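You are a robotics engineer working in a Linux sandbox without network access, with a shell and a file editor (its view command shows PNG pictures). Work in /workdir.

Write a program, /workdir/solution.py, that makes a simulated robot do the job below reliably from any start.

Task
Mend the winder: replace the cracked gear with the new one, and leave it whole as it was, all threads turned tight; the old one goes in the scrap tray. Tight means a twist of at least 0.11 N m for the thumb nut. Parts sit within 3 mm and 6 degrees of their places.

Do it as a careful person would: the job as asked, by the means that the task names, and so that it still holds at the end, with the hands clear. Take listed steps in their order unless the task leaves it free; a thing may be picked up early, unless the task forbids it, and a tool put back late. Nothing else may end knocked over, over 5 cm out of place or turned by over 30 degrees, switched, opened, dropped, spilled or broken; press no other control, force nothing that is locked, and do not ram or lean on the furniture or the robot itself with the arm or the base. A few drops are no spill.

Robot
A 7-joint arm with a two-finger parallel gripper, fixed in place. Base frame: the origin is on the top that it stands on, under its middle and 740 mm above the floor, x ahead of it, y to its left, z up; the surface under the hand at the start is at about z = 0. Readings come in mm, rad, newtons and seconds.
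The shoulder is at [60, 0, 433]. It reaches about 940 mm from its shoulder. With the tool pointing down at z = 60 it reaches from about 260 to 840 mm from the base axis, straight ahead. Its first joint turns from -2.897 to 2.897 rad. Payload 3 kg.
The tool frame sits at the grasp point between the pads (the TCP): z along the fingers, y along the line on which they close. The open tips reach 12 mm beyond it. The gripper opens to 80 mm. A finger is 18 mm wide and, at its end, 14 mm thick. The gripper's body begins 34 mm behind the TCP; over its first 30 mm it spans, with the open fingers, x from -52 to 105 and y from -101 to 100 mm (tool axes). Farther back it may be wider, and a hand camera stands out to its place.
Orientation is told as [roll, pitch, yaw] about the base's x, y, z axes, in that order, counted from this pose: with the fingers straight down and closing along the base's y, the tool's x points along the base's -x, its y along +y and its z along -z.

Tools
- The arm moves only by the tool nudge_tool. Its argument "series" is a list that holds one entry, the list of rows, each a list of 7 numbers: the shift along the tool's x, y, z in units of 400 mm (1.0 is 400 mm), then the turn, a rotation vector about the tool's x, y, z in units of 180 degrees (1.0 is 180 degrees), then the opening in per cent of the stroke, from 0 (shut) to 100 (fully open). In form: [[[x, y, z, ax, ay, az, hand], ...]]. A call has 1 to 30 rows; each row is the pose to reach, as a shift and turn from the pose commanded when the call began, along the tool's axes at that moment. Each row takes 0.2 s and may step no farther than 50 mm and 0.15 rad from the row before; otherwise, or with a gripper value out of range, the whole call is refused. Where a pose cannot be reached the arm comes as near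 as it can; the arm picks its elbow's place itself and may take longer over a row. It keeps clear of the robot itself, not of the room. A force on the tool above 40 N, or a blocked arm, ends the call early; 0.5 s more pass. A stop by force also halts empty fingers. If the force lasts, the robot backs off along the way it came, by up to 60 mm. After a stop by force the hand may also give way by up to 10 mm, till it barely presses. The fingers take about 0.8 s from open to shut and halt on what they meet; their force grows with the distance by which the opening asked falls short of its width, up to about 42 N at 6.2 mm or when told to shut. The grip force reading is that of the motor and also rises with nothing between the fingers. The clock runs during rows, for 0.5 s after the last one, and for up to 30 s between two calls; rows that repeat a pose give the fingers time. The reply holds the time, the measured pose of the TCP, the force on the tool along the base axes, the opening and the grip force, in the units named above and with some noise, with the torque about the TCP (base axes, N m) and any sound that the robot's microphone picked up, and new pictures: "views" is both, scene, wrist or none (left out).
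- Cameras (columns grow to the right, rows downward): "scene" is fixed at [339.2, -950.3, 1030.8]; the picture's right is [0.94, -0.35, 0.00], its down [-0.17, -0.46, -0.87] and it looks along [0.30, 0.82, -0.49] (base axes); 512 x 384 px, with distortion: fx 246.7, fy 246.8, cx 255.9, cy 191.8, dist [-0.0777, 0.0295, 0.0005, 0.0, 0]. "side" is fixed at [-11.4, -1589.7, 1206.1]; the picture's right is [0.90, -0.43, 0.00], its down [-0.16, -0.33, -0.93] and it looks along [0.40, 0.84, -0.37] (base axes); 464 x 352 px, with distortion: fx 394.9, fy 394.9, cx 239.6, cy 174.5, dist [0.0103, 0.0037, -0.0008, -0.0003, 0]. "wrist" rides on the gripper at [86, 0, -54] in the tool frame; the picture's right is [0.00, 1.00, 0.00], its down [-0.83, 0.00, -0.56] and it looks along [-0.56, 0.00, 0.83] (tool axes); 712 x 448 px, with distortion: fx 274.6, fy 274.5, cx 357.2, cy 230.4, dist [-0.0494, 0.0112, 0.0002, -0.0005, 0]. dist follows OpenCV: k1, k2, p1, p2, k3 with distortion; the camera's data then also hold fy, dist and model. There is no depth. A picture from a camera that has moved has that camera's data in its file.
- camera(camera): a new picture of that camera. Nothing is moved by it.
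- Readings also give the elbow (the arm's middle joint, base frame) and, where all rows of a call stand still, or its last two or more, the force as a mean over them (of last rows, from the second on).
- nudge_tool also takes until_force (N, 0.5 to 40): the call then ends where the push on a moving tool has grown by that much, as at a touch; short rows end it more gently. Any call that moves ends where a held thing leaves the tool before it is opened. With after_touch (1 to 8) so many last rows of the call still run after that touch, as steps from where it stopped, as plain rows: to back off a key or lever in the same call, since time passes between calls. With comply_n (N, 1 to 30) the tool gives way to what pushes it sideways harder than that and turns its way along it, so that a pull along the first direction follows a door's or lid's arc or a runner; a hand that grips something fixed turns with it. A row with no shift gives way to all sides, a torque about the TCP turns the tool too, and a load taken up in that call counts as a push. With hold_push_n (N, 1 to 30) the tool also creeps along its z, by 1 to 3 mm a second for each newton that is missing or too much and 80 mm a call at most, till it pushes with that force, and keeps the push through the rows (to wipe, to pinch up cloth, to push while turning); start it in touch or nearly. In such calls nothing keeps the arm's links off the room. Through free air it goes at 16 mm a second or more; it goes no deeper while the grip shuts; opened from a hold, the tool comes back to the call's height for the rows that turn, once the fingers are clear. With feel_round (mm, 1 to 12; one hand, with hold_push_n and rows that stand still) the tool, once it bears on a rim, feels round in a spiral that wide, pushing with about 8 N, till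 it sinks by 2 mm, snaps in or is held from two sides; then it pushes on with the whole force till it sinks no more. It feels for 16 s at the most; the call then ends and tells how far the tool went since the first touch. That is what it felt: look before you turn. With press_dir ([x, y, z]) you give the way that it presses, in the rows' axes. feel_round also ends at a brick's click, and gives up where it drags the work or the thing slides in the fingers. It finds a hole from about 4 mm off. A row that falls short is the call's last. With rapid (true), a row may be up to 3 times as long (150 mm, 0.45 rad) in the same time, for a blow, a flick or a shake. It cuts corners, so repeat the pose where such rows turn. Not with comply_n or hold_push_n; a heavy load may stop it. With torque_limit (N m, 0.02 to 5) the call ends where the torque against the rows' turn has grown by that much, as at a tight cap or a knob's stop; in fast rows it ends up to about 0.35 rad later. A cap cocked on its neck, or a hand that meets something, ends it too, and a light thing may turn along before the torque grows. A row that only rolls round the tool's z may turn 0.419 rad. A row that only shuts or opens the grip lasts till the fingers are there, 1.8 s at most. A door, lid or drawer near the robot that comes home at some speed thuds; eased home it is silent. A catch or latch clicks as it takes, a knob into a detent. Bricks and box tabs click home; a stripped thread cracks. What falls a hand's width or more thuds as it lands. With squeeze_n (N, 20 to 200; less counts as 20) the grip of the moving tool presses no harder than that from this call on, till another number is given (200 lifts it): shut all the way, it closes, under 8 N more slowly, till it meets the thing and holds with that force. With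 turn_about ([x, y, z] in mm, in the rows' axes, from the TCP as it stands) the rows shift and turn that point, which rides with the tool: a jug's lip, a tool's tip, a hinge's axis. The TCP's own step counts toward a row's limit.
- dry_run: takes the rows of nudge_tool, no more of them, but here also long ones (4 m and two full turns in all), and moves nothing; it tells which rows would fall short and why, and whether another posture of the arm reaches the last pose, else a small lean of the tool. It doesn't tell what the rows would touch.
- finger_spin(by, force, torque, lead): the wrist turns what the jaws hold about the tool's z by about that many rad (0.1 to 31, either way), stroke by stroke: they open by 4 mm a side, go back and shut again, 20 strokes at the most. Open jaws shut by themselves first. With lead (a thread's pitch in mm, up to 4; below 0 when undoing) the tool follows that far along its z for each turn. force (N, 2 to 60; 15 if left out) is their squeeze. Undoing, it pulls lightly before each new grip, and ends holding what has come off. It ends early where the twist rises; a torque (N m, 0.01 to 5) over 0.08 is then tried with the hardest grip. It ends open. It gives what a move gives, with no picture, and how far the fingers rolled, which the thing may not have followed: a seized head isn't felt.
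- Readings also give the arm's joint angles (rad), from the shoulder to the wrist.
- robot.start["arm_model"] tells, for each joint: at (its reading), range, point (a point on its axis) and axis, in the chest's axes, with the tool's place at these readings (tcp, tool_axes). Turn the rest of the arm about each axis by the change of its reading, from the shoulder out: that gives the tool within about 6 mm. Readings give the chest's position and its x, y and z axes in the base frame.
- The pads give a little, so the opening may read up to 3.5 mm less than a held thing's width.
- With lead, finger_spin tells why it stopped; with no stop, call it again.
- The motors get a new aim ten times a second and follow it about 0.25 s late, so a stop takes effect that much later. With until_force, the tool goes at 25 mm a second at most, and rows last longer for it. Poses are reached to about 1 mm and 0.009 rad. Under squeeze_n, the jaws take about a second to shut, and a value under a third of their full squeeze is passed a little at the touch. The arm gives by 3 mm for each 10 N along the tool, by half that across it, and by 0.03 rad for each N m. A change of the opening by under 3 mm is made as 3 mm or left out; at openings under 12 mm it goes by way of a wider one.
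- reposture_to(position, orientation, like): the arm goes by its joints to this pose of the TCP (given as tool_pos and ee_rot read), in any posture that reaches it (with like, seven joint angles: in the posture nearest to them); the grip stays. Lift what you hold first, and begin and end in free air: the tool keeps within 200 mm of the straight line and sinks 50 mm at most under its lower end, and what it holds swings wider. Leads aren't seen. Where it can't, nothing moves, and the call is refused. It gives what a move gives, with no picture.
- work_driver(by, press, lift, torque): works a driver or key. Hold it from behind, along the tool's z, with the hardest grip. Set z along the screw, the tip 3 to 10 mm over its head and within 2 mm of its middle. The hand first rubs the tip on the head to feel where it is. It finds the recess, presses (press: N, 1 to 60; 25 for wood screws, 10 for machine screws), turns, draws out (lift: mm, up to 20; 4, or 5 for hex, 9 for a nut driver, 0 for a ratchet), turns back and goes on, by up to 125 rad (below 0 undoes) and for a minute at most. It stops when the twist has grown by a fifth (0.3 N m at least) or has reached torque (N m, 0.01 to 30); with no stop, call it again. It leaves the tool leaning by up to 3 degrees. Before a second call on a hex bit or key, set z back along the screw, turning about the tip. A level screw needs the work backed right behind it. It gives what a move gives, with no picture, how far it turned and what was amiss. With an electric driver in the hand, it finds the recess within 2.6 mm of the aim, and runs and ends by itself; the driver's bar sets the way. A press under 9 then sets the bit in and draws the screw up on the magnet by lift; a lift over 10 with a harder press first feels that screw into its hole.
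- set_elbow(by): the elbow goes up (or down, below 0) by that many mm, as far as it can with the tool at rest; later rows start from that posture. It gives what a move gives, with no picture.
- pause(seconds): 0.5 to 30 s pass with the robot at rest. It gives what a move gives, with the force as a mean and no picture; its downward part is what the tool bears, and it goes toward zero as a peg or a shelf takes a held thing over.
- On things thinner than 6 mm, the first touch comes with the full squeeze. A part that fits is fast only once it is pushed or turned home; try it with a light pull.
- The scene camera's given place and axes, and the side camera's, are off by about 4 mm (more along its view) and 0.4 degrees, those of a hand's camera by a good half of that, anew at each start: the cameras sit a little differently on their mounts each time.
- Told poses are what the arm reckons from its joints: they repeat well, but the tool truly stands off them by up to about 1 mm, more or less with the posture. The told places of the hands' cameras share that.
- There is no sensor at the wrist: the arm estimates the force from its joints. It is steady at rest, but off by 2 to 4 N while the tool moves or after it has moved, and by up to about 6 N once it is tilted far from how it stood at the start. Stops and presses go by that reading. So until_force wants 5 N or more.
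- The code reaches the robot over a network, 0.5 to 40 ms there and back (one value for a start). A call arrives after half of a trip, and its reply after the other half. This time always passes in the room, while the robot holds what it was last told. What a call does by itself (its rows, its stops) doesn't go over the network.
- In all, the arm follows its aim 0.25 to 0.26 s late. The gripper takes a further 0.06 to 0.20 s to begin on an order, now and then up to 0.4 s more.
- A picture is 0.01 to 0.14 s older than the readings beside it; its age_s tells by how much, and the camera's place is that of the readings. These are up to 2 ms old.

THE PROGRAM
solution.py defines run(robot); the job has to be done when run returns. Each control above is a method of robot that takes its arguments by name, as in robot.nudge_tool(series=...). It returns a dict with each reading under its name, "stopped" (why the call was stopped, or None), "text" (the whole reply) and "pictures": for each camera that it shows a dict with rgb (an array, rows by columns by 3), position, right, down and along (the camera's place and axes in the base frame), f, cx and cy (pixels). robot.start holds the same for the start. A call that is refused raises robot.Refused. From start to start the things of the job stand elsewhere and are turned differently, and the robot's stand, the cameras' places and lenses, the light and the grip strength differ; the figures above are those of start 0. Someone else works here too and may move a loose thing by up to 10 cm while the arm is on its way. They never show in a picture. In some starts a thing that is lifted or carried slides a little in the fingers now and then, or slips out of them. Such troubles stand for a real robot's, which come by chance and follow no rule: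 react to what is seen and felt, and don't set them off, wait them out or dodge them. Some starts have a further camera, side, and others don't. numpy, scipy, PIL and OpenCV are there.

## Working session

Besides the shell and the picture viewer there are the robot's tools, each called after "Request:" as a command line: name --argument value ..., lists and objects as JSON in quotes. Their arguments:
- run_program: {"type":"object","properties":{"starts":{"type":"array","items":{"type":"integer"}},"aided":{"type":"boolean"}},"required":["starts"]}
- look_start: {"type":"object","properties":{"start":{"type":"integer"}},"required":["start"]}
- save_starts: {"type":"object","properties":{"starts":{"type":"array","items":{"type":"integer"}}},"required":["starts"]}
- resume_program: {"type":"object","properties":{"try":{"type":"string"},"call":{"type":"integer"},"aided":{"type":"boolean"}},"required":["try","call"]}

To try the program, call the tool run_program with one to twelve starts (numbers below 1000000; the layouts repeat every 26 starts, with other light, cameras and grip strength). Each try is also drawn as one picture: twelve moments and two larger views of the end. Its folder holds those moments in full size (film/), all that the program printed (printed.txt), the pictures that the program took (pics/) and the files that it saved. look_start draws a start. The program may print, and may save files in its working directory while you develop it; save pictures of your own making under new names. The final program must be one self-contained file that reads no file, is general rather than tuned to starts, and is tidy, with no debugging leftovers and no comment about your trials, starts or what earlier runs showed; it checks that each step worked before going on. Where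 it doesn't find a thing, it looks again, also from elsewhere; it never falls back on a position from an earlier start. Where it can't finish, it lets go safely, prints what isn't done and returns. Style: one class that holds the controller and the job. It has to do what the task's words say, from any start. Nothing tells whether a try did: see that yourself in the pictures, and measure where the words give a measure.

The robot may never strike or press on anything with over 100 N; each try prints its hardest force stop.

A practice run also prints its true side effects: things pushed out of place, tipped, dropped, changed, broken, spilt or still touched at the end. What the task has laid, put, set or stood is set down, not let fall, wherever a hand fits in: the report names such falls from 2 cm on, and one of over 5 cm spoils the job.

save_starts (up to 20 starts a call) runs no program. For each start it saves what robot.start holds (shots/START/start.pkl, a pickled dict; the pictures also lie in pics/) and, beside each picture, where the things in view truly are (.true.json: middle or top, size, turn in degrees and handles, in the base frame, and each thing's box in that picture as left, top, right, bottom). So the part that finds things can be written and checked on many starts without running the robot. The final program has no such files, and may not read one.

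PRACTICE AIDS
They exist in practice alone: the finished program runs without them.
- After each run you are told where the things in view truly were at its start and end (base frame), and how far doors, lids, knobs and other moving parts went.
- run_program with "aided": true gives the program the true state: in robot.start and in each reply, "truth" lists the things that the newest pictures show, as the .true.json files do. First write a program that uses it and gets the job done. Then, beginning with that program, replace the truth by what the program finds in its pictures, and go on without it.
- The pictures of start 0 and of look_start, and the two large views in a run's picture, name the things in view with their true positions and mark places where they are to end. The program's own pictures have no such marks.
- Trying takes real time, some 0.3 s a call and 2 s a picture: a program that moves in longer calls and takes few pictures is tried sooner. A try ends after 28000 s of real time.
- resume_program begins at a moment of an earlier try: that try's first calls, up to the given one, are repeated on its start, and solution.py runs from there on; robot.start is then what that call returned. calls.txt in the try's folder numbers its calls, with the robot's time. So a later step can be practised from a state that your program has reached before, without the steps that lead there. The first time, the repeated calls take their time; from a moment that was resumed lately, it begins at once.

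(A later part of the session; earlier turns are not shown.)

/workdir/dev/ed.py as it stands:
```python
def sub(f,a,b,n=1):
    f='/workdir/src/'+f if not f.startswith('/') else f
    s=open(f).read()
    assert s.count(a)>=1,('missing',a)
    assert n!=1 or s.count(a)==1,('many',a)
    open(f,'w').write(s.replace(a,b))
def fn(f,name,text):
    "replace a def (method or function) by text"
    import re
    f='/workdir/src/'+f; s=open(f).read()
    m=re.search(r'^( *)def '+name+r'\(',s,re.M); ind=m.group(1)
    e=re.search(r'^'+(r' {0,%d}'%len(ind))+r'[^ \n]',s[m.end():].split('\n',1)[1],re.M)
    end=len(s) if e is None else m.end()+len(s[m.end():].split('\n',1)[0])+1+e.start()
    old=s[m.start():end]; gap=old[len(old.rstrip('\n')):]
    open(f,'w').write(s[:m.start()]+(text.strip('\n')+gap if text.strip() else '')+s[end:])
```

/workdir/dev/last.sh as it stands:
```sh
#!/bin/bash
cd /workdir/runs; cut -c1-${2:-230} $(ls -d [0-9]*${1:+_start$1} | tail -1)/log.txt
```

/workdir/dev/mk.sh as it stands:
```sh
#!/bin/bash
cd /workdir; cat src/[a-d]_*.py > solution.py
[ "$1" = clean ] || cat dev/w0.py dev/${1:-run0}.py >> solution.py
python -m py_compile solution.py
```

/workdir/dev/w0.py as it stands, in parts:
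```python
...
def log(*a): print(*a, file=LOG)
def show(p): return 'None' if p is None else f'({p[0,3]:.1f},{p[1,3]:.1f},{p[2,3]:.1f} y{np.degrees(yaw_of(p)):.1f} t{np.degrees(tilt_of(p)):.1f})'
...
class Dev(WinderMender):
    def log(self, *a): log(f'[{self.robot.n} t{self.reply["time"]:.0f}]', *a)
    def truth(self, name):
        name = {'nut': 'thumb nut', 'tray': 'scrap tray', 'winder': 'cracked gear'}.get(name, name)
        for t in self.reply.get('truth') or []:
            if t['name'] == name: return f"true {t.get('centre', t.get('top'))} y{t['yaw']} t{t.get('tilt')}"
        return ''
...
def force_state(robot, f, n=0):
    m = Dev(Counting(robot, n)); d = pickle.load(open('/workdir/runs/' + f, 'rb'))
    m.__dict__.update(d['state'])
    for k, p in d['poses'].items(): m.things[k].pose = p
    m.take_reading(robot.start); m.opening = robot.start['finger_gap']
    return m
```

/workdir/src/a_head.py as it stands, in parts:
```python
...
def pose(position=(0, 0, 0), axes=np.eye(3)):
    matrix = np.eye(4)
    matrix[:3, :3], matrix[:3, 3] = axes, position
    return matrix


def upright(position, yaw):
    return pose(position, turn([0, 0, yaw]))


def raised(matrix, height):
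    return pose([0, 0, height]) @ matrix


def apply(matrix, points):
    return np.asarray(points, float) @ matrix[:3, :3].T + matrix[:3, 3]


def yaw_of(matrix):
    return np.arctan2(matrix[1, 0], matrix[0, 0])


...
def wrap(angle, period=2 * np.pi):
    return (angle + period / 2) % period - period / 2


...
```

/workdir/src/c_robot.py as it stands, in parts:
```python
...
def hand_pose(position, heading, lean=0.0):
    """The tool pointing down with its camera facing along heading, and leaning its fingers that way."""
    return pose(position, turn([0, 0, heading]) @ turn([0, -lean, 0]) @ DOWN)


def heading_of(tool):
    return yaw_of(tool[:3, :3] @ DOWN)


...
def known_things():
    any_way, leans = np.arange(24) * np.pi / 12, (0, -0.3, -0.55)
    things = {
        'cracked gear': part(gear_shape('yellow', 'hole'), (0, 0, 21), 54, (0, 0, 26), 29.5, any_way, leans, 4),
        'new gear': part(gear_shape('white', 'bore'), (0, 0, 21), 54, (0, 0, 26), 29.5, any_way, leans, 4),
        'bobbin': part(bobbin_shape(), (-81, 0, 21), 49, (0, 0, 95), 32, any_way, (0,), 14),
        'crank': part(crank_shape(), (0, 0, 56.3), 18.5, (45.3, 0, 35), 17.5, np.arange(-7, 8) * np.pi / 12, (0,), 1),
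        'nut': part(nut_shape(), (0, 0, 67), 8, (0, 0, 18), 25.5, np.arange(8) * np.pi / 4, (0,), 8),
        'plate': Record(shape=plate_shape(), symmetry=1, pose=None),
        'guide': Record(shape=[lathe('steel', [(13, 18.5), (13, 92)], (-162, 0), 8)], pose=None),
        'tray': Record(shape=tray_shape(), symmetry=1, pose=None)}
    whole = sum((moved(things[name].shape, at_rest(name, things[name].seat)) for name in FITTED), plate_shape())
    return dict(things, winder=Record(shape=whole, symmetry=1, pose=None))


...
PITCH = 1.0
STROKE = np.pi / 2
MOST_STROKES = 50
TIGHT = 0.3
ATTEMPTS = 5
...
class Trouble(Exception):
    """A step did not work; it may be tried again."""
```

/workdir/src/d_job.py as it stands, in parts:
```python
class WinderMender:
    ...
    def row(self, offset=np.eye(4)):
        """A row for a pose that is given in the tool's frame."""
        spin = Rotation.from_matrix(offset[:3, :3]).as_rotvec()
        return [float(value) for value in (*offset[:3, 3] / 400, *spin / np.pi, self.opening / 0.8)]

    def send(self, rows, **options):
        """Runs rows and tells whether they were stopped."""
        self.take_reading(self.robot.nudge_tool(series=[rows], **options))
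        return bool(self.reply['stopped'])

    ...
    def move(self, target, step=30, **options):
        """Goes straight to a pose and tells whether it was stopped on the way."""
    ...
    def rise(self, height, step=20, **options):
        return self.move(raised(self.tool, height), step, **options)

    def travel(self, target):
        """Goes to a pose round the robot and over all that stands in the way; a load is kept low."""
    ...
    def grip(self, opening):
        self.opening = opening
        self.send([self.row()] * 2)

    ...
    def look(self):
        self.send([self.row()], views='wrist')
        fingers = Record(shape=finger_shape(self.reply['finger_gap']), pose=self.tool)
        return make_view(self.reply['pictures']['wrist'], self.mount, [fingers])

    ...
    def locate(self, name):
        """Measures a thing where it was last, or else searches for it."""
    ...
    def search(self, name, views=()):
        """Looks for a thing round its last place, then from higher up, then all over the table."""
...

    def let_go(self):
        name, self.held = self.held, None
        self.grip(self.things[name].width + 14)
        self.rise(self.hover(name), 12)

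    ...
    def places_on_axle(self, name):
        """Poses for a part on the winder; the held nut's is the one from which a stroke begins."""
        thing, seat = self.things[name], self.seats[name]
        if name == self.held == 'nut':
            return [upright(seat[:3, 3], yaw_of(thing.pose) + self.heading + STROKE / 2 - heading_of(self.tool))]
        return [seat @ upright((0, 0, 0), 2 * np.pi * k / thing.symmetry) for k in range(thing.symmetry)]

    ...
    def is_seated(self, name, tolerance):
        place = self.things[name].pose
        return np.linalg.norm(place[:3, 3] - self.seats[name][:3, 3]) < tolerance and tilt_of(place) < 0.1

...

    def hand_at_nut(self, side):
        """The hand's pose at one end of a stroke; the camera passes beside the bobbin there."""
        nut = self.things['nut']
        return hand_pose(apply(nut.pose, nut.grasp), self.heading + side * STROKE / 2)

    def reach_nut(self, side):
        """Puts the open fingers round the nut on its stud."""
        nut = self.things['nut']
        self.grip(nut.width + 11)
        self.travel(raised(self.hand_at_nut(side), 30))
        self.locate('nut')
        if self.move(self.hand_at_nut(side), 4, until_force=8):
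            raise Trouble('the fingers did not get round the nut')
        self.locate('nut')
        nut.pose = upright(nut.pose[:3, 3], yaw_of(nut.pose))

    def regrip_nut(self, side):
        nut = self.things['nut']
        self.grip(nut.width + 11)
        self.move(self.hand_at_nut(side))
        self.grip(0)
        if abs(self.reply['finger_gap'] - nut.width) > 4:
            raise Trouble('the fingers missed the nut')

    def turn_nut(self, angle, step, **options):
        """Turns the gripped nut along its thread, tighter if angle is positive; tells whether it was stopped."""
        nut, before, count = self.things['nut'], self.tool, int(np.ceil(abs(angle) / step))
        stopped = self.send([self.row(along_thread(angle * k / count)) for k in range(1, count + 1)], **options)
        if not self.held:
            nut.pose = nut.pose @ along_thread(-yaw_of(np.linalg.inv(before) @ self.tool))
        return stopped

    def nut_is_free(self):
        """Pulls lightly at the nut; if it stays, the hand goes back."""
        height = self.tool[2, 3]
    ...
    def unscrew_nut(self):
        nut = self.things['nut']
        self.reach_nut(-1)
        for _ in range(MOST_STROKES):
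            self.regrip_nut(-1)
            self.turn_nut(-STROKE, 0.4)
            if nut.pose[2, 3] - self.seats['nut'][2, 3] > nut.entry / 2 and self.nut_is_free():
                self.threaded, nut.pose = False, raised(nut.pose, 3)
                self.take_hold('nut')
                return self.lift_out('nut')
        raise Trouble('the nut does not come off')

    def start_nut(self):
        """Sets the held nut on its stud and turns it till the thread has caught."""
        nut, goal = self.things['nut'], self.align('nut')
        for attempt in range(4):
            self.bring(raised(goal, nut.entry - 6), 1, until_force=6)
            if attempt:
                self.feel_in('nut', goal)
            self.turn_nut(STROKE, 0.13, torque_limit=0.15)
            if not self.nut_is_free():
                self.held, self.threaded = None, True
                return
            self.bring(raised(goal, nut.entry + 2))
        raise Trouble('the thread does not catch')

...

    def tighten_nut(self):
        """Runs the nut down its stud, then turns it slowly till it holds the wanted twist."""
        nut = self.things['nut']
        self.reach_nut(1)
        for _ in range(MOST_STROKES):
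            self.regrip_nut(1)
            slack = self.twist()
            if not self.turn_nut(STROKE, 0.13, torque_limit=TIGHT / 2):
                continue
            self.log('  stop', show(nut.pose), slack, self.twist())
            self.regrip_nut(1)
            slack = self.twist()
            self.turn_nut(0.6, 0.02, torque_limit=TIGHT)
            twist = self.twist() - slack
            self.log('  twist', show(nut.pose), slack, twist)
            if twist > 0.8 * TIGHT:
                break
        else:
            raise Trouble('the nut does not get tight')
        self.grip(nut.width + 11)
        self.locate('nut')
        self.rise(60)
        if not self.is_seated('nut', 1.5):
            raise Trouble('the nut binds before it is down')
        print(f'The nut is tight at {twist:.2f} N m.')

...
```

Request:
run_program --starts '[1]' --aided true

```text
start 1: the program ran to its end; ended at 141 s after 94 calls; force stops 0; side effects: none; picture: runs/026_start1/film.png
truly, at the start (base frame, mm): new gear middle [828.0, -272.0, 22.0], turned 103.0 degrees; bobbin middle [534.0, -160.0, 77.0], turned 0.0 degrees; crank middle [637.0, -160.0, 78.0], turned 0.0 degrees; thumb nut middle [615.0, -160.0, 76.0], turned 0.0 degrees; cracked gear middle [615.0, -160.0, 43.0], turned 0.0 degrees; scrap tray top [140.0, -240.0, 4.0], turned 0.0 degrees; leaflet middle [409.0, 79.0, 133.0], turned -1.0 degrees
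truly, at the end (base frame, mm): new gear middle [828.0, -272.0, 22.0], turned 103.0 degrees; bobbin middle [534.0, -160.0, 77.0], turned 0.0 degrees; crank middle [637.0, -160.0, 78.0], turned 0.0 degrees; thumb nut middle [615.0, -160.0, 79.0], turned 4.0 degrees; cracked gear middle [615.0, -160.0, 43.0], turned 0.0 degrees; scrap tray top [140.0, -240.0, 4.0], turned 0.0 degrees; leaflet middle [409.0, 79.0, 133.0], turned -1.0 degrees
```

```bash
cd /workdir; dev/last.sh 1 150 | tail -66
```

```text
[15 t24] === step 0 done
[27 t40] === step 1 done
[27 t40] [ 0.91 -1.39  4.5 ]
[31 t46]   measure nut v31 0.87 (615.1,-159.9,67.5 y0.3 t0.0) moved [0.05 0.39 0.52] true [615.0, -160.0, 76.0] y0.0 t0
[33 t49]   measure nut v33 0.89 (614.7,-159.8,67.4 y-0.5 t0.0) moved [-0.37  0.07 -0.16] true [615.0, -160.0, 76.0] y0.0 t0
   <34> t49.9 n2 [615.5, -159.7, 85.9] yaw -44.5 gap 37.0 F [0.2, -2.6, 0.6] T -0.03 grip 0.0 
   <35> t50.6 n1 [614.7, -160.6, 84.7] yaw -44.5 gap 37.0 F [0.7, -2.0, 0.5] T 0.07 grip 0.1 
   <36> t51.9 n2 [615.3, -160.1, 85.1] yaw -45.0 gap 27.4 F [1.8, -0.8, 0.2] T 0.02 grip 27.0 
   <37> t53.2 n4 [615.1, -159.6, 85.2] yaw 45.4 gap 27.4 F [1.6, 0.3, 0.6] T 0.01 grip 26.8 
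[38 t54] (614.7,-159.8,67.6 y89.9 t0.0) true [615.0, -160.0, 76.0] y88.0 t0
   <39> t55.1 n2 [614.4, -160.3, 85.2] yaw 45.4 gap 36.3 F [0.0, -2.1, 0.7] T 0.01 grip 0.0 
   <40> t58.2 n13 [614.3, -159.6, 85.5] yaw -45.0 gap 36.3 F [0.5, -1.6, 1.6] T 0.0 grip 0.1 
   <41> t59.3 n2 [615.2, -159.9, 85.5] yaw -45.0 gap 27.4 F [2.3, -2.4, 1.0] T -0.04 grip 26.6 
   <42> t60.6 n4 [615.4, -159.2, 85.7] yaw 45.4 gap 27.4 F [2.6, -0.8, 1.8] T -0.13 grip 27.5 
[43 t61] (614.7,-159.8,67.9 y-179.8 t0.0) true [615.0, -160.0, 76.0] y179.0 t0
   <44> t62.5 n2 [614.7, -160.0, 85.5] yaw 45.4 gap 36.3 F [1.0, -2.1, 2.0] T -0.08 grip 0.0 
   <45> t65.6 n13 [615.1, -159.5, 85.9] yaw -45.1 gap 36.3 F [-0.9, -1.8, -0.1] T 0.07 grip 0.1 
   <46> t66.9 n2 [615.0, -159.6, 85.8] yaw -45.0 gap 27.4 F [-1.4, -2.5, 0.2] T 0.06 grip 26.8 
   <47> t68.2 n4 [615.0, -159.7, 86.0] yaw 45.4 gap 27.4 F [-1.7, -2.2, 0.5] T 0.06 grip 26.7 
[48 t69] (614.7,-159.8,68.1 y-89.4 t0.0) true [615.0, -160.0, 76.0] y-91.0 t0
   <49> t70.1 n2 [615.0, -159.8, 85.9] yaw 45.2 gap 36.3 F [-1.3, -1.5, 0.6] T 0.08 grip 0.0 
   <50> t73.2 n13 [614.4, -159.6, 86.5] yaw -44.8 gap 36.3 F [0.2, -1.3, -1.0] T -0.04 grip 0.0 
   <51> t74.5 n2 [614.6, -159.4, 86.5] yaw -44.7 gap 27.4 F [1.1, -0.6, -0.7] T -0.06 grip 27.2 
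   <52> t75.9 n4 [614.6, -160.0, 86.7] yaw 45.3 gap 27.4 F [1.0, -1.9, 0.2] T 0.02 grip 27.1 
[53 t77] (614.7,-159.8,68.4 y0.5 t0.0) true [615.0, -160.0, 77.0] y-1.0 t0
   <54> t77.7 n2 [614.6, -160.0, 86.6] yaw 45.2 gap 36.3 F [0.9, -1.4, 0.3] T 0.0 grip 0.0 
   <55> t80.8 n13 [614.4, -159.9, 86.5] yaw -44.7 gap 36.3 F [0.6, -1.9, -0.3] T 0.09 grip 0.0 
   <56> t82.0 n2 [614.8, -159.6, 86.5] yaw -44.7 gap 27.4 F [0.6, -2.1, 0.0] T 0.02 grip 27.2 
   <57> t83.4 n4 [614.8, -159.8, 86.8] yaw 45.3 gap 27.4 F [-0.5, -2.2, -0.1] T -0.06 grip 27.1 
[58 t84] (614.7,-159.8,68.6 y90.6 t0.0) true [615.0, -160.0, 77.0] y89.0 t0
   <59> t85.3 n2 [614.8, -159.8, 86.7] yaw 45.4 gap 36.3 F [-0.3, -1.3, -0.1] T -0.03 grip 0.1 
   <60> t88.4 n13 [614.6, -159.5, 86.6] yaw -45.1 gap 36.3 F [-0.1, -1.7, 0.2] T 0.04 grip 0.0 
   <61> t89.5 n2 [614.6, -159.4, 86.6] yaw -44.6 gap 27.4 F [0.2, -1.0, 0.0] T -0.02 grip 26.8 
   <62> t90.8 n4 [614.7, -160.0, 86.8] yaw 45.3 gap 27.4 F [0.0, -0.7, -1.2] T 0.04 grip 26.6 
[63 t92] (614.7,-159.8,68.9 y-179.5 t0.0) true [615.0, -160.0, 77.0] y179.0 t0
   <64> t92.7 n2 [614.6, -160.0, 86.7] yaw 45.1 gap 36.3 F [0.3, -0.8, -0.9] T -0.06 grip 0.1 
   <65> t95.8 n13 [614.3, -159.5, 87.1] yaw -44.7 gap 36.3 F [-0.5, -1.0, 0.7] T -0.04 grip 0.0 
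   <66> t96.9 n2 [614.5, -159.2, 87.0] yaw -44.7 gap 27.4 F [-0.7, -1.5, 0.5] T -0.05 grip 27.3 
   <67> t98.2 n4 [614.5, -160.0, 87.3] yaw 46.0 gap 27.4 F [-2.6, -3.9, 1.1] T 0.01 grip 26.5 
[68 t99] (614.7,-159.8,69.1 y-88.8 t0.0) true [615.0, -160.0, 77.0] y-90.0 t0
   <69> t100.5 n2 [614.6, -160.0, 87.3] yaw 46.2 gap 36.3 F [-0.1, -0.5, 0.5] T -0.03 grip 0.0 
   <70> t103.6 n13 [614.7, -159.0, 87.1] yaw -45.4 gap 36.3 F [-0.8, -2.5, -0.4] T -0.13 grip 0.1 
   <71> t104.8 n2 [614.6, -159.2, 87.1] yaw -45.4 gap 27.4 F [-1.0, -2.4, -0.3] T -0.15 grip 27.1 
   <72> t106.1 n4 [614.4, -160.3, 87.3] yaw 44.7 gap 27.4 F [-2.2, -3.8, 0.1] T -0.08 grip 26.8 
[73 t107] (614.7,-159.8,69.4 y1.3 t0.0) true [615.0, -160.0, 78.0] y0.0 t0
   <74> t108.8 n2 [614.4, -160.3, 87.2] yaw 45.0 gap 36.3 F [0.4, -0.4, -0.3] T -0.14 grip 0.1 
   <75> t111.9 n13 [614.7, -159.0, 87.1] yaw -45.2 gap 36.3 F [0.5, -1.2, 0.1] T -0.05 grip 0.1 
   <76> t113.0 n2 [614.3, -159.2, 87.0] yaw -45.3 gap 27.4 F [-1.0, -3.8, 0.4] T -0.02 grip 26.8 
   <77> t114.3 n4 [614.3, -160.2, 87.2] yaw 45.1 gap 27.4 F [0.0, -6.2, -0.9] T 0.02 grip 27.5 
[78 t115] (614.7,-159.8,69.6 y91.7 t0.0) true [615.0, -160.0, 78.0] y91.0 t0
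   <79> t116.6 n2 [614.3, -160.2, 87.2] yaw 45.3 gap 36.3 F [1.4, -0.7, -1.1] T 0.04 grip 0.0 
   <80> t119.9 n13 [615.4, -158.5, 88.6] yaw -45.2 gap 36.3 F [-0.3, -2.4, 0.3] T -0.11 grip 0.0 
   <81> t121.0 n2 [614.4, -159.4, 88.5] yaw -45.4 gap 27.4 F [-1.7, -3.5, 0.5] T -0.08 grip 26.8 
   <82> t122.3 n4 [614.5, -160.1, 88.6] yaw 45.1 gap 27.4 F [-4.9, -5.7, 0.5] T -0.04 grip 26.7 
[83 t123] (614.7,-159.8,69.9 y-177.8 t0.0) true [615.0, -160.0, 78.0] y-178.0 t0
   <84> t124.6 n2 [614.6, -160.1, 88.6] yaw 45.3 gap 36.3 F [-1.2, -2.1, 0.1] T -0.05 grip 0.1 
   <85> t127.7 n13 [616.0, -157.5, 87.6] yaw -45.3 gap 36.3 F [1.0, -1.2, 0.3] T -0.1 grip 0.0 
   <86> t129.1 n2 [614.6, -159.4, 87.6] yaw -45.5 gap 27.4 F [-2.2, -2.5, 0.9] T -0.01 grip 27.0 
   <87> t130.4 n4 [614.8, -159.9, 87.6] yaw 44.5 gap 27.4 F [-1.2, -6.0, 1.1] T -0.06 grip 27.0 
[88 t131] (614.7,-159.8,70.1 y-87.8 t0.0) true [615.0, -160.0, 78.0] y-87.0 t0
   <89> t132.7 n2 [614.8, -159.9, 87.6] yaw 44.5 gap 36.3 F [0.3, -1.1, 1.0] T -0.07 grip 0.1 
   <90> t135.6 n12 [615.1, -157.6, 88.0] yaw -44.6 gap 36.3 F [-0.2, -1.1, -0.7] T 0.06 grip 0.0 
   <91> t136.9 n2 [614.3, -159.1, 88.0] yaw -44.6 gap 27.4 F [-2.2, -2.5, 0.4] T -0.07 grip 26.6 
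   <92> t138.3 n4 [614.2, -160.4, 87.9] yaw 45.3 gap 27.4 F [-3.6, -4.6, -1.0] T -0.11 grip 27.0 
[93 t139] (614.7,-159.8,70.4 y2.1 t0.0) true [615.0, -160.0, 79.0] y4.0 t0
   <94> t141.0 n2 [614.2, -160.5, 87.8] yaw 45.3 gap 40.3 F [-0.9, -0.5, -0.8] T -0.1 grip 0.0 
```

```bash
cd /workdir; cat > /tmp/e.py <<'E'
exec(open('/workdir/dev/ed.py').read())
J='d_job.py'
fn(J,'hand_at_nut','')
fn(J,'reach_nut','''
    def reach_nut(self, side):
        """Puts the open fingers round the nut on its stud, with the camera to one side of the bobbin."""
        nut, heading = self.things['nut'], self.heading + side * SWING
        self.grip(nut.width + 11)
        self.travel(hand_pose(apply(nut.pose, nut.grasp) + [0, 0, 30], heading))
        self.locate('nut')
        if self.move(hand_pose(apply(nut.pose, nut.grasp), heading), 4, until_force=8):
            raise Trouble('the fingers did not get round the nut')
        self.locate('nut')
        nut.pose = upright(nut.pose[:3, 3], yaw_of(nut.pose))

    def swing_to(self, side):
        """The turn about the tool's axis that takes the hand to one side of the bobbin."""
        return wrap(heading_of(self.tool) - self.heading - side * SWING)

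    def roll(self, angle, step, lead=0.0, **options):
        """Turns the hand about its own axis, by rows that leave its aim where it is but for the lead."""
        count = int(abs(angle) / step) + 1
        return self.send([self.row(upright((0, 0, lead * share / (2 * np.pi)), share))
                          for share in angle * np.arange(1, count + 1) / count], **options)
''')
fn(J,'regrip_nut','''
    def regrip_nut(self, side):
        """Takes the nut afresh, by a pair of flats: across its corners it is wider."""
        nut = self.things['nut']
        for share in (1, 0.5):
            self.grip(nut.width + 11)
            self.roll(self.swing_to(side * share), 0.3)
            self.grip(0)
            if abs(self.reply['finger_gap'] - nut.width) > 4:
                raise Trouble('the fingers missed the nut')
            if self.reply['finger_gap'] < nut.width + 1:
                break
''')
fn(J,'turn_nut','''
    def turn_nut(self, angle, step, **options):
        """Turns the gripped nut along its thread, tighter if angle is positive; tells whether it was stopped."""
        nut, before = self.things['nut'], self.tool
        stopped = self.roll(angle, step, PITCH, **options)
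        if not self.held:
            turned = yaw_of(np.linalg.inv(before) @ self.tool)
            nut.pose = nut.pose @ upright((0, 0, -PITCH * turned / (2 * np.pi)), -turned)
        return stopped
''')
sub(J,"self.turn_nut(-STROKE, 0.4)","self.turn_nut(self.swing_to(1), 0.4)")
sub(J,"self.turn_nut(STROKE, 0.13, torque_limit=0.15)","self.turn_nut(self.swing_to(-1), 0.13, torque_limit=TIGHT)")
sub(J,"self.heading + STROKE / 2 - heading_of","self.heading + SWING - heading_of")
C='c_robot.py'
fn(C,'along_thread','')
sub(C,"STROKE = np.pi / 2","SWING = np.pi / 4")
sub(C,"25.5, np.arange(8) * np.pi / 4, (0,), 8)","25.4, (np.arange(8) + 0.5) * np.pi / 4, (0,), 8)")
E
python /tmp/e.py; cat > dev/x1.py <<'E'
def run(robot):
    m = force_state(robot, '026_start1/state1.pkl', 94)
    m.things['nut'].pose = raised(m.things['nut'].pose, 3)
    m.rise(20); m.reach_nut(1); VERBOSE[0] = 1
    for k in range(16):
        m.regrip_nut(1)
        if m.turn_nut(m.swing_to(-1), 0.2, torque_limit=0.2) and k > 9: break
    m.look(); m.log(show(m.things['nut'].pose), m.truth('nut'))
    m.regrip_nut(1)
    for k in range(16): m.turn_nut(0.03, 1)
    m.grip(40)
    m.look(); m.log(show(m.things['nut'].pose), m.truth('nut'))
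E
dev/mk.sh x1
```

```text
(no output)
```

Request:
resume_program --try "026_start1" --call 94 --aided true

```text
start 1: the program ran to its end; ended at 259 s after 88 calls; force stops 0; side effects: none; picture: runs/027_start1/film.png
truly, at the start (base frame, mm): new gear middle [828.0, -272.0, 22.0], turned 103.0 degrees; bobbin middle [534.0, -160.0, 77.0], turned 0.0 degrees; crank middle [637.0, -160.0, 78.0], turned 0.0 degrees; thumb nut middle [615.0, -160.0, 76.0], turned 0.0 degrees; cracked gear middle [615.0, -160.0, 43.0], turned 0.0 degrees; scrap tray top [140.0, -240.0, 4.0], turned 0.0 degrees; leaflet middle [409.0, 79.0, 133.0], turned -1.0 degrees
truly, at the end (base frame, mm): new gear middle [828.0, -272.0, 22.0], turned 103.0 degrees; bobbin middle [534.0, -160.0, 77.0], turned 0.0 degrees; crank middle [637.0, -159.0, 78.0], turned 0.0 degrees; thumb nut middle [615.0, -160.0, 76.0], turned 0.0 degrees; cracked gear middle [615.0, -160.0, 43.0], turned 0.0 degrees; scrap tray top [140.0, -240.0, 4.0], turned 0.0 degrees; leaflet middle [409.0, 79.0, 133.0], turned -1.0 degrees
```

```bash
cd /workdir; dev/last.sh 1 130 | awk 'NR<16 || NR>40' | sed 's/grip [0-9.]*//'
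```

```text
[100 t146]   measure nut v100 0.87 (614.7,-160.8,70.4 y3.4 t0.0) moved [-0.36 -0.56  0.4 ] true [615.0, -160.0, 79.0] y4.0 t0
[102 t149]   measure nut v102 0.87 (614.6,-160.8,70.6 y3.9 t0.1) moved [-0.05  0.01  0.15] true [615.0, -160.0, 79.0] y4.0 t0
   <103> t149.8 n2 [614.9, -160.7, 88.0] yaw 45.4 gap 36.3 F [0.6, -2.6, 0.5] T 0.11  
   <104> t150.5 n1 [614.9, -160.7, 88.0] yaw 45.4 gap 36.3 F [0.4, -2.5, 0.5] T 0.11  
   <105> t151.7 n2 [614.5, -160.3, 87.9] yaw 45.4 gap 27.4 F [-1.3, -1.0, 0.6] T 0.07  
   <106> t152.8 n2 [614.8, -160.7, 88.1] yaw 45.4 gap 36.3 F [0.2, -2.2, 0.3] T 0.06  
   <107> t153.7 n2 [614.8, -160.7, 88.0] yaw 22.4 gap 36.3 F [-0.8, -1.0, 0.0] T 0.02  
   <108> t155.0 n2 [614.8, -159.8, 88.1] yaw 22.7 gap 25.4 F [0.2, 1.8, 0.2] T 0.15  
   <109> t156.7 n6 [614.8, -159.5, 87.9] yaw -44.9 gap 25.4 F [1.0, 2.3, 1.3] T -0.03  
   <110> t158.7 n2 [614.7, -159.8, 87.9] yaw -45.2 gap 36.6 F [0.5, -1.6, 1.0] T -0.08  
   <111> t160.4 n6 [614.9, -160.6, 88.2] yaw 45.8 gap 36.6 F [-0.3, -2.2, -0.3] T -0.01  
   <112> t161.7 n2 [614.5, -160.3, 88.0] yaw 45.6 gap 25.4 F [-1.9, -0.5, -0.2] T 0.03  
   <113> t163.8 n8 [614.4, -159.1, 87.8] yaw -44.9 gap 25.4 F [-0.6, 1.8, 0.9] T -0.05  
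   <114> t165.4 n2 [614.4, -159.0, 87.7] yaw -45.2 gap 36.6 F [0.0, -1.7, 0.0] T -0.08  
   <115> t167.1 n6 [614.5, -161.7, 87.8] yaw 46.1 gap 36.6 F [-0.3, -0.8, 0.2] T -0.04  
   <141> t211.0 n8 [614.5, -159.3, 85.9] yaw -45.3 gap 25.4 F [-1.9, 3.1, 1.5] T -0.14  
   <142> t212.5 n2 [614.5, -159.3, 85.8] yaw -45.6 gap 36.6 F [-0.8, -1.3, 0.7] T -0.14  
   <143> t214.2 n6 [614.2, -160.9, 85.5] yaw 46.4 gap 36.6 F [-0.3, -2.1, 0.2] T -0.13  
   <144> t215.3 n2 [614.8, -160.0, 85.7] yaw 45.8 gap 25.4 F [-0.2, 0.0, 0.0] T -0.03  
   <145> t217.8 n8 [614.3, -159.4, 85.4] yaw -44.7 gap 25.4 F [0.2, 4.2, 1.2] T 0.03  
   <146> t219.8 n2 [614.3, -159.4, 85.3] yaw -44.6 gap 36.6 F [0.6, -1.2, 0.7] T -0.04  
   <147> t221.5 n6 [614.2, -161.0, 85.5] yaw 45.4 gap 36.6 F [0.4, -2.0, 0.0] T -0.07  
   <148> t222.6 n2 [614.1, -160.5, 85.4] yaw 45.3 gap 25.7 F [-0.9, -1.0, -0.2] T 0.01  
   <149> t224.8 n8 [614.1, -158.9, 84.9] yaw -44.9 gap 25.4 F [-3.3, 3.3, 1.6] T 0.02  
   <150> t226.3 n2 [614.0, -158.9, 84.9] yaw -45.1 gap 36.6 F [-0.5, -2.3, 0.1] T 0.03  
   <151> t228.0 n6 [614.3, -160.4, 85.5] yaw 45.9 gap 36.6 F [0.0, -1.1, -0.6] T -0.07  
   <152> t229.1 n2 [614.1, -160.5, 85.5] yaw 45.8 gap 25.4 F [-0.9, -0.2, -0.2] T 0.0  
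   <153> t231.2 n8 [613.9, -158.7, 85.1] yaw -44.8 gap 25.4 F [-4.3, 3.7, 2.2] T -0.03  
   <154> t232.8 n2 [613.9, -158.7, 85.0] yaw -45.0 gap 36.6 F [-0.8, -1.7, 0.5] T -0.09  
   <155> t234.5 n6 [614.2, -160.4, 84.3] yaw 45.9 gap 36.6 F [0.2, -1.8, -0.3] T -0.03  
   <156> t235.8 n2 [614.1, -160.6, 84.4] yaw 45.2 gap 25.7 F [0.2, -1.5, -0.4] T -0.08  
   <157> t236.8 n8 [613.9, -160.5, 84.4] yaw 33.4 gap 25.7 F [-0.2, -1.7, -0.6] T -0.13  stopped in row 3: the torque gre
   <158> t237.5 n1 [613.9, -160.5, 84.4] yaw 33.5 gap 25.7 F [-0.2, -0.9, -0.4] T -0.16  
[158 t238] (614.6,-160.8,67.6 y8.0 t0.0) true [615.0, -160.0, 76.0] y10.0 t0
   <159> t238.7 n2 [613.9, -160.5, 84.3] yaw 34.0 gap 36.6 F [-0.3, -1.8, -0.5] T -0.01  
   <160> t239.4 n1 [614.0, -160.1, 84.3] yaw 45.3 gap 36.6 F [-0.8, -1.5, -0.7] T -0.12  
   <161> t240.9 n2 [614.2, -160.5, 84.2] yaw 45.2 gap 27.1 F [0.4, -2.7, -0.4] T -0.13  
   <162> t242.0 n2 [614.1, -160.5, 84.1] yaw 45.2 gap 37.0 F [-1.1, -1.5, -0.3] T -0.11  
   <163> t243.0 n2 [614.2, -160.8, 84.3] yaw 22.6 gap 37.0 F [-0.5, -2.1, 0.2] T 0.07  
   <164> t244.1 n2 [613.9, -160.1, 84.1] yaw 22.6 gap 27.1 F [-1.6, 0.1, 0.5] T 0.1  
   <165> t244.8 n1 [613.9, -160.1, 84.1] yaw 21.4 gap 27.1 F [-0.9, -1.5, -0.2] T 0.16  
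   <166> t245.5 n1 [613.9, -160.0, 84.1] yaw 19.7 gap 27.1 F [-0.6, -2.3, -0.7] T 0.15  
   <167> t246.2 n1 [613.9, -160.0, 84.1] yaw 18.0 gap 27.1 F [0.0, -2.2, -0.5] T 0.05  
   <168> t246.9 n1 [613.9, -160.0, 84.1] yaw 16.2 gap 27.1 F [0.0, -1.5, -1.0] T 0.05  
   <169> t247.7 n1 [613.8, -159.9, 84.0] yaw 14.5 gap 27.1 F [-0.2, -1.6, -0.8] T 0.06  
   <170> t248.4 n1 [613.8, -159.9, 84.0] yaw 12.7 gap 27.1 F [0.1, -1.5, -0.7] T 0.05  
   <171> t249.1 n1 [613.9, -159.8, 84.0] yaw 11.4 gap 27.1 F [0.8, -2.0, 0.2] T 0.32  
   <172> t250.6 n1 [614.0, -159.8, 84.0] yaw 9.7 gap 27.1 F [1.2, -2.1, -0.1] T 0.33  
   <173> t251.3 n1 [613.8, -159.8, 84.1] yaw 7.6 gap 27.4 F [0.7, -2.4, -0.1] T 0.23  
   <174> t252.0 n1 [613.7, -159.8, 84.1] yaw 6.2 gap 27.4 F [0.6, -2.7, 0.8] T 0.22  
   <175> t252.7 n1 [614.1, -159.7, 84.2] yaw 4.3 gap 27.4 F [-1.1, -1.1, 0.8] T 0.18  
   <176> t253.4 n1 [614.1, -159.7, 84.2] yaw 2.5 gap 27.4 F [1.1, -2.4, 0.5] T 0.19  
   <177> t254.2 n1 [613.7, -159.7, 84.3] yaw 0.9 gap 27.4 F [1.9, -0.3, 0.4] T 0.07  
   <178> t254.9 n1 [614.0, -159.7, 84.3] yaw -0.9 gap 27.4 F [-0.4, 1.4, 0.6] T 0.19  
   <179> t255.6 n1 [613.7, -159.7, 84.3] yaw -2.7 gap 27.4 F [-1.6, 1.4, 0.9] T 0.15  
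   <180> t256.3 n1 [614.1, -159.6, 84.4] yaw -4.4 gap 27.4 F [0.4, 0.7, 1.1] T 0.14  
   <181> t258.4 n2 [613.9, -160.9, 84.3] yaw -4.9 gap 40.6 F [1.5, -2.2, 0.5] T 0.0  
   <182> t259.1 n1 [614.0, -160.8, 85.0] yaw -4.9 gap 40.6 F [0.9, -2.0, 0.3] T -0.04  
[182 t259] (614.6,-160.8,67.5 y-19.0 t0.0) true [615.0, -160.0, 76.0] y0.0 t0
```

```bash
cd /workdir; cat > /tmp/e.py <<'E'
exec(open('/workdir/dev/ed.py').read())
J='d_job.py'
fn(J,'roll','''
    def rolling(self, angle, step, lead=0.0):
        """Rows that turn the hand about its own axis and leave its aim where it is, but for a thread's lead."""
        count = int(abs(angle) / step) + 1
        return [self.row(upright((0, 0, lead * share / (2 * np.pi)), share))
                for share in angle * np.arange(1, count + 1) / count]
''')
fn(J,'regrip_nut','''
    def regrip_nut(self, side, squeeze=FULL_SQUEEZE):
        """Takes the nut afresh, by the pair of flats that lies nearest to one end of the stroke."""
        nut, angle = self.things['nut'], self.swing_to(0.8 * side)
        angle += wrap(heading_of(self.tool) - angle - yaw_of(nut.pose) - nut.headings[0], 2 * np.pi / nut.symmetry)
        self.opening = nut.width + 11
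        rows = [self.row()] + self.rolling(angle, 0.4) + [self.row(upright((0, 0, 0), angle))]
        self.opening = 0
        self.send(rows + [self.row(upright((0, 0, 0), angle))], squeeze_n=squeeze)
        if abs(self.reply['finger_gap'] - nut.width) > 4:
            raise Trouble('the fingers missed the nut')
''')
sub(J,"stopped = self.roll(angle, step, PITCH, **options)","stopped = self.send(self.rolling(angle, step, PITCH), **options)")
fn(J,'twist','''
    def measure_nut(self):
        """Lets go of the nut on its stud, and measures it from beside the bobbin."""
        self.grip(self.things['nut'].width + 11)
        self.send(self.rolling(self.swing_to(1), 0.3))
        self.locate('nut')

    def pull_tight(self):
        """Turns the nut in small steps and tells whether it came to hold the wanted twist."""
        self.regrip_nut(1)
        slack = self.reply['ft_torque'][2]
        for _ in range(20):
            self.turn_nut(0.025, 0.1)
            twist = self.reply['ft_torque'][2] - slack
            if twist > TIGHT:
                print(f'The nut holds a twist of {twist:.2f} N m.')
                return True
        return False
''')
fn(J,'tighten_nut','''
    def tighten_nut(self):
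        """Runs the nut down its stud in a light grip, which would slip before it harmed the thread."""
        self.reach_nut(1)
        for _ in range(MOST_STROKES):
            self.regrip_nut(1, LIGHT_SQUEEZE)
            if self.turn_nut(self.swing_to(-1), 0.2, torque_limit=0.7 * TIGHT):
                self.measure_nut()
                if self.is_seated('nut', 1.5) and self.pull_tight():
                    self.measure_nut()
                    return self.rise(60)
        raise Trouble('the nut does not get tight')
''')
C='c_robot.py'
sub(C,"MOST_STROKES = 50\n","MOST_STROKES = 40\nLIGHT_SQUEEZE, FULL_SQUEEZE = 20, 200\n")
W='/workdir/dev/w0.py'
sub(W,"    def let_go(self):","""    def pull_tight(self):
        VERBOSE[0] = 1; r = super().pull_tight(); VERBOSE[0] = 0
        return r
    def let_go(self):""")
sub(W,"[:420])","[:200])")
E
python /tmp/e.py; dev/mk.sh; cat > dev/sm.py <<'E'
"summary of the latest n runs"
import sys,glob,re,os
n=int(sys.argv[1]) if len(sys.argv)>1 else 1
for d in sorted(glob.glob('/workdir/runs/[0-9]*'))[-n:]:
    if not os.path.exists(d+'/log.txt'): print(d,'no log'); continue
    L=open(d+'/log.txt').read().split('\n')
    steps=[re.search(r't(\d+)',l).group(1) for l in L if '=== step' in l]
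    ms=sorted((float(m.group(3)),m.group(1),m.group(2)) for l in L for m in [re.search(r'measure (.*?) (v\d+) (\d\.\d+)',l)] if m)
    print('##',os.path.basename(d),'steps',' '.join(steps),'| low',' '.join(f'{b[:7]}:{c}:{a}' for a,b,c in ms[:4]))
    for l in L:
        if 'TROUBLE' in l or 'LEFT' in l or 'passed its limit' in l or 'short' in l or 'thud' in l or ('seek' in l and float(re.search(r' t(\d+)\]',l).group(1))>60): print('    ',l[:210])
    print('    ',open(d+'/printed.txt').read().strip()[-300:].replace('\n',' / '))
E
```

```text
(no output)
```

Request:
run_program --starts '[3,8]' --aided true

```text
start 3: the program ran to its end; ended at 696 s after 421 calls; force stops 0; side effects: none; picture: runs/028_start3/film.png
truly, at the start (base frame, mm): new gear middle [686.0, 351.0, 22.0], turned -174.0 degrees; bobbin middle [420.0, 194.0, 77.0], turned 45.0 degrees; crank middle [493.0, 266.0, 78.0], turned 45.0 degrees; thumb nut middle [477.0, 251.0, 76.0], turned 45.0 degrees; cracked gear middle [477.0, 251.0, 43.0], turned 45.0 degrees; scrap tray top [198.0, -141.0, 4.0], turned 45.0 degrees; leaflet middle [291.0, 399.0, 133.0], turned 41.0 degrees
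truly, at the end (base frame, mm): new gear middle [477.0, 251.0, 43.0], turned -137.0 degrees; bobbin middle [420.0, 194.0, 77.0], turned 52.0 degrees; crank middle [492.0, 266.0, 78.0], turned 43.0 degrees; thumb nut middle [477.0, 251.0, 76.0], turned 112.0 degrees; cracked gear middle [211.0, -141.0, 26.0], turned -45.0 degrees; scrap tray top [198.0, -141.0, 4.0], turned 45.0 degrees; scrap tray middle [198.0, -141.0, 11.0], turned 45.0 degrees
Trouble: the bobbin does not go onto its axle.
The nut holds a twist of 0.42 N m.
LEFT []

start 8: the program ran to its end; ended at 83 s after 66 calls; force stops 0; side effects: none; picture: runs/028_start8/film.png
truly, at the start (base frame, mm): new gear middle [170.0, -174.0, 22.0], turned 160.0 degrees; bobbin middle [358.0, 160.0, 77.0], turned -135.0 degrees; crank middle [285.0, 87.0, 78.0], turned -135.0 degrees; thumb nut middle [300.0, 103.0, 76.0], turned -135.0 degrees; cracked gear middle [300.0, 103.0, 43.0], turned -135.0 degrees; scrap tray top [580.0, 495.0, 4.0], turned -135.0 degrees
truly, at the end (base frame, mm): new gear middle [170.0, -174.0, 22.0], turned 160.0 degrees; bobbin middle [358.0, 160.0, 77.0], turned -135.0 degrees; crank middle [285.0, 87.0, 78.0], turned -135.0 degrees; thumb nut middle [300.0, 103.0, 76.0], turned -135.0 degrees; cracked gear middle [300.0, 103.0, 43.0], turned -135.0 degrees; scrap tray top [580.0, 495.0, 4.0], turned -135.0 degrees; leaflet middle [651.0, 109.0, 133.0], turned -135.0 degrees
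Trouble: the arm did not get through.
Trouble: the arm did not get through.
Trouble: the arm did not get through.
Trouble: the arm did not get through.
Trouble: the arm did not get through.
Trouble: the arm did not get through.
LEFT ['take the nut off', 'take the crank off', 'take the bobbin off', 'scrap the old gear', 'fit the new gear', 'fit the bobbin', 'fit the crank', 'screw the nut on', 'check the winder']
```

```bash
cd /workdir; python dev/sm.py 2; ls -la --time-style=full-iso runs/028*/{solution.py,log.txt} | awk '{print $7,$9}'
```

```text
## 028_start3 steps 26 41 193 222 252 328 367 441 467 676 694 | low new gea:v288:0.31 tray:v184:0.45 crank:v143:0.75 crank:v282:0.76
     [184 t285]   seek tray v184 0.00 None true [198.0, -141.0, 4.0] y45.0 tNone
     [188 t291]   seek tray v188 0.34 (420.7,235.9,0.0 y-45.9 t0.1) true [198.0, -141.0, 4.0] y45.0 tNone
     [192 t296]   seek tray v192 0.45 (53.6,-39.7,-0.1 y90.1 t0.0) true [198.0, -141.0, 4.0] y45.0 tNone
     [195 t300]   seek tray v195 0.78 (197.7,-141.8,-0.5 y44.6 t0.0) true [198.0, -141.0, 4.0] y45.0 tNone
     [260 t424] TROUBLE the bobbin does not go onto its axle
     [421 t696] LEFT []
     Trouble: the bobbin does not go onto its axle. / The nut holds a twist of 0.42 N m. / LEFT []
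## 028_start8 steps 41 68 | low 
     [37 t54] TROUBLE the arm did not get through
     [52 t71] TROUBLE the arm did not get through
     [55 t74] TROUBLE the arm did not get through
     [58 t76] TROUBLE the arm did not get through
     [61 t78] TROUBLE the arm did not get through
     [64 t81] TROUBLE the arm did not get through
     [66 t83] LEFT ['take the nut off', 'take the crank off', 'take the bobbin off', 'scrap the old gear', 'fit the new gear', 'fit the bobbin', 'fit the crank', 'screw the nut on', 'check the winder']
     rouble: the arm did not get through. / Trouble: the arm did not get through. / Trouble: the arm did not get through. / LEFT ['take the nut off', 'take the crank off', 'take the bobbin off', 'scrap the old gear', 'fit the new gear', 'fit the bobbin', 'fit the crank', 'screw the nut on', 'check the winder']
05:16:49.445058666 runs/028_start3/log.txt
05:03:34.475401210 runs/028_start3/solution.py
05:04:43.586924120 runs/028_start8/log.txt
05:03:33.849256897 runs/028_start8/solution.py
```

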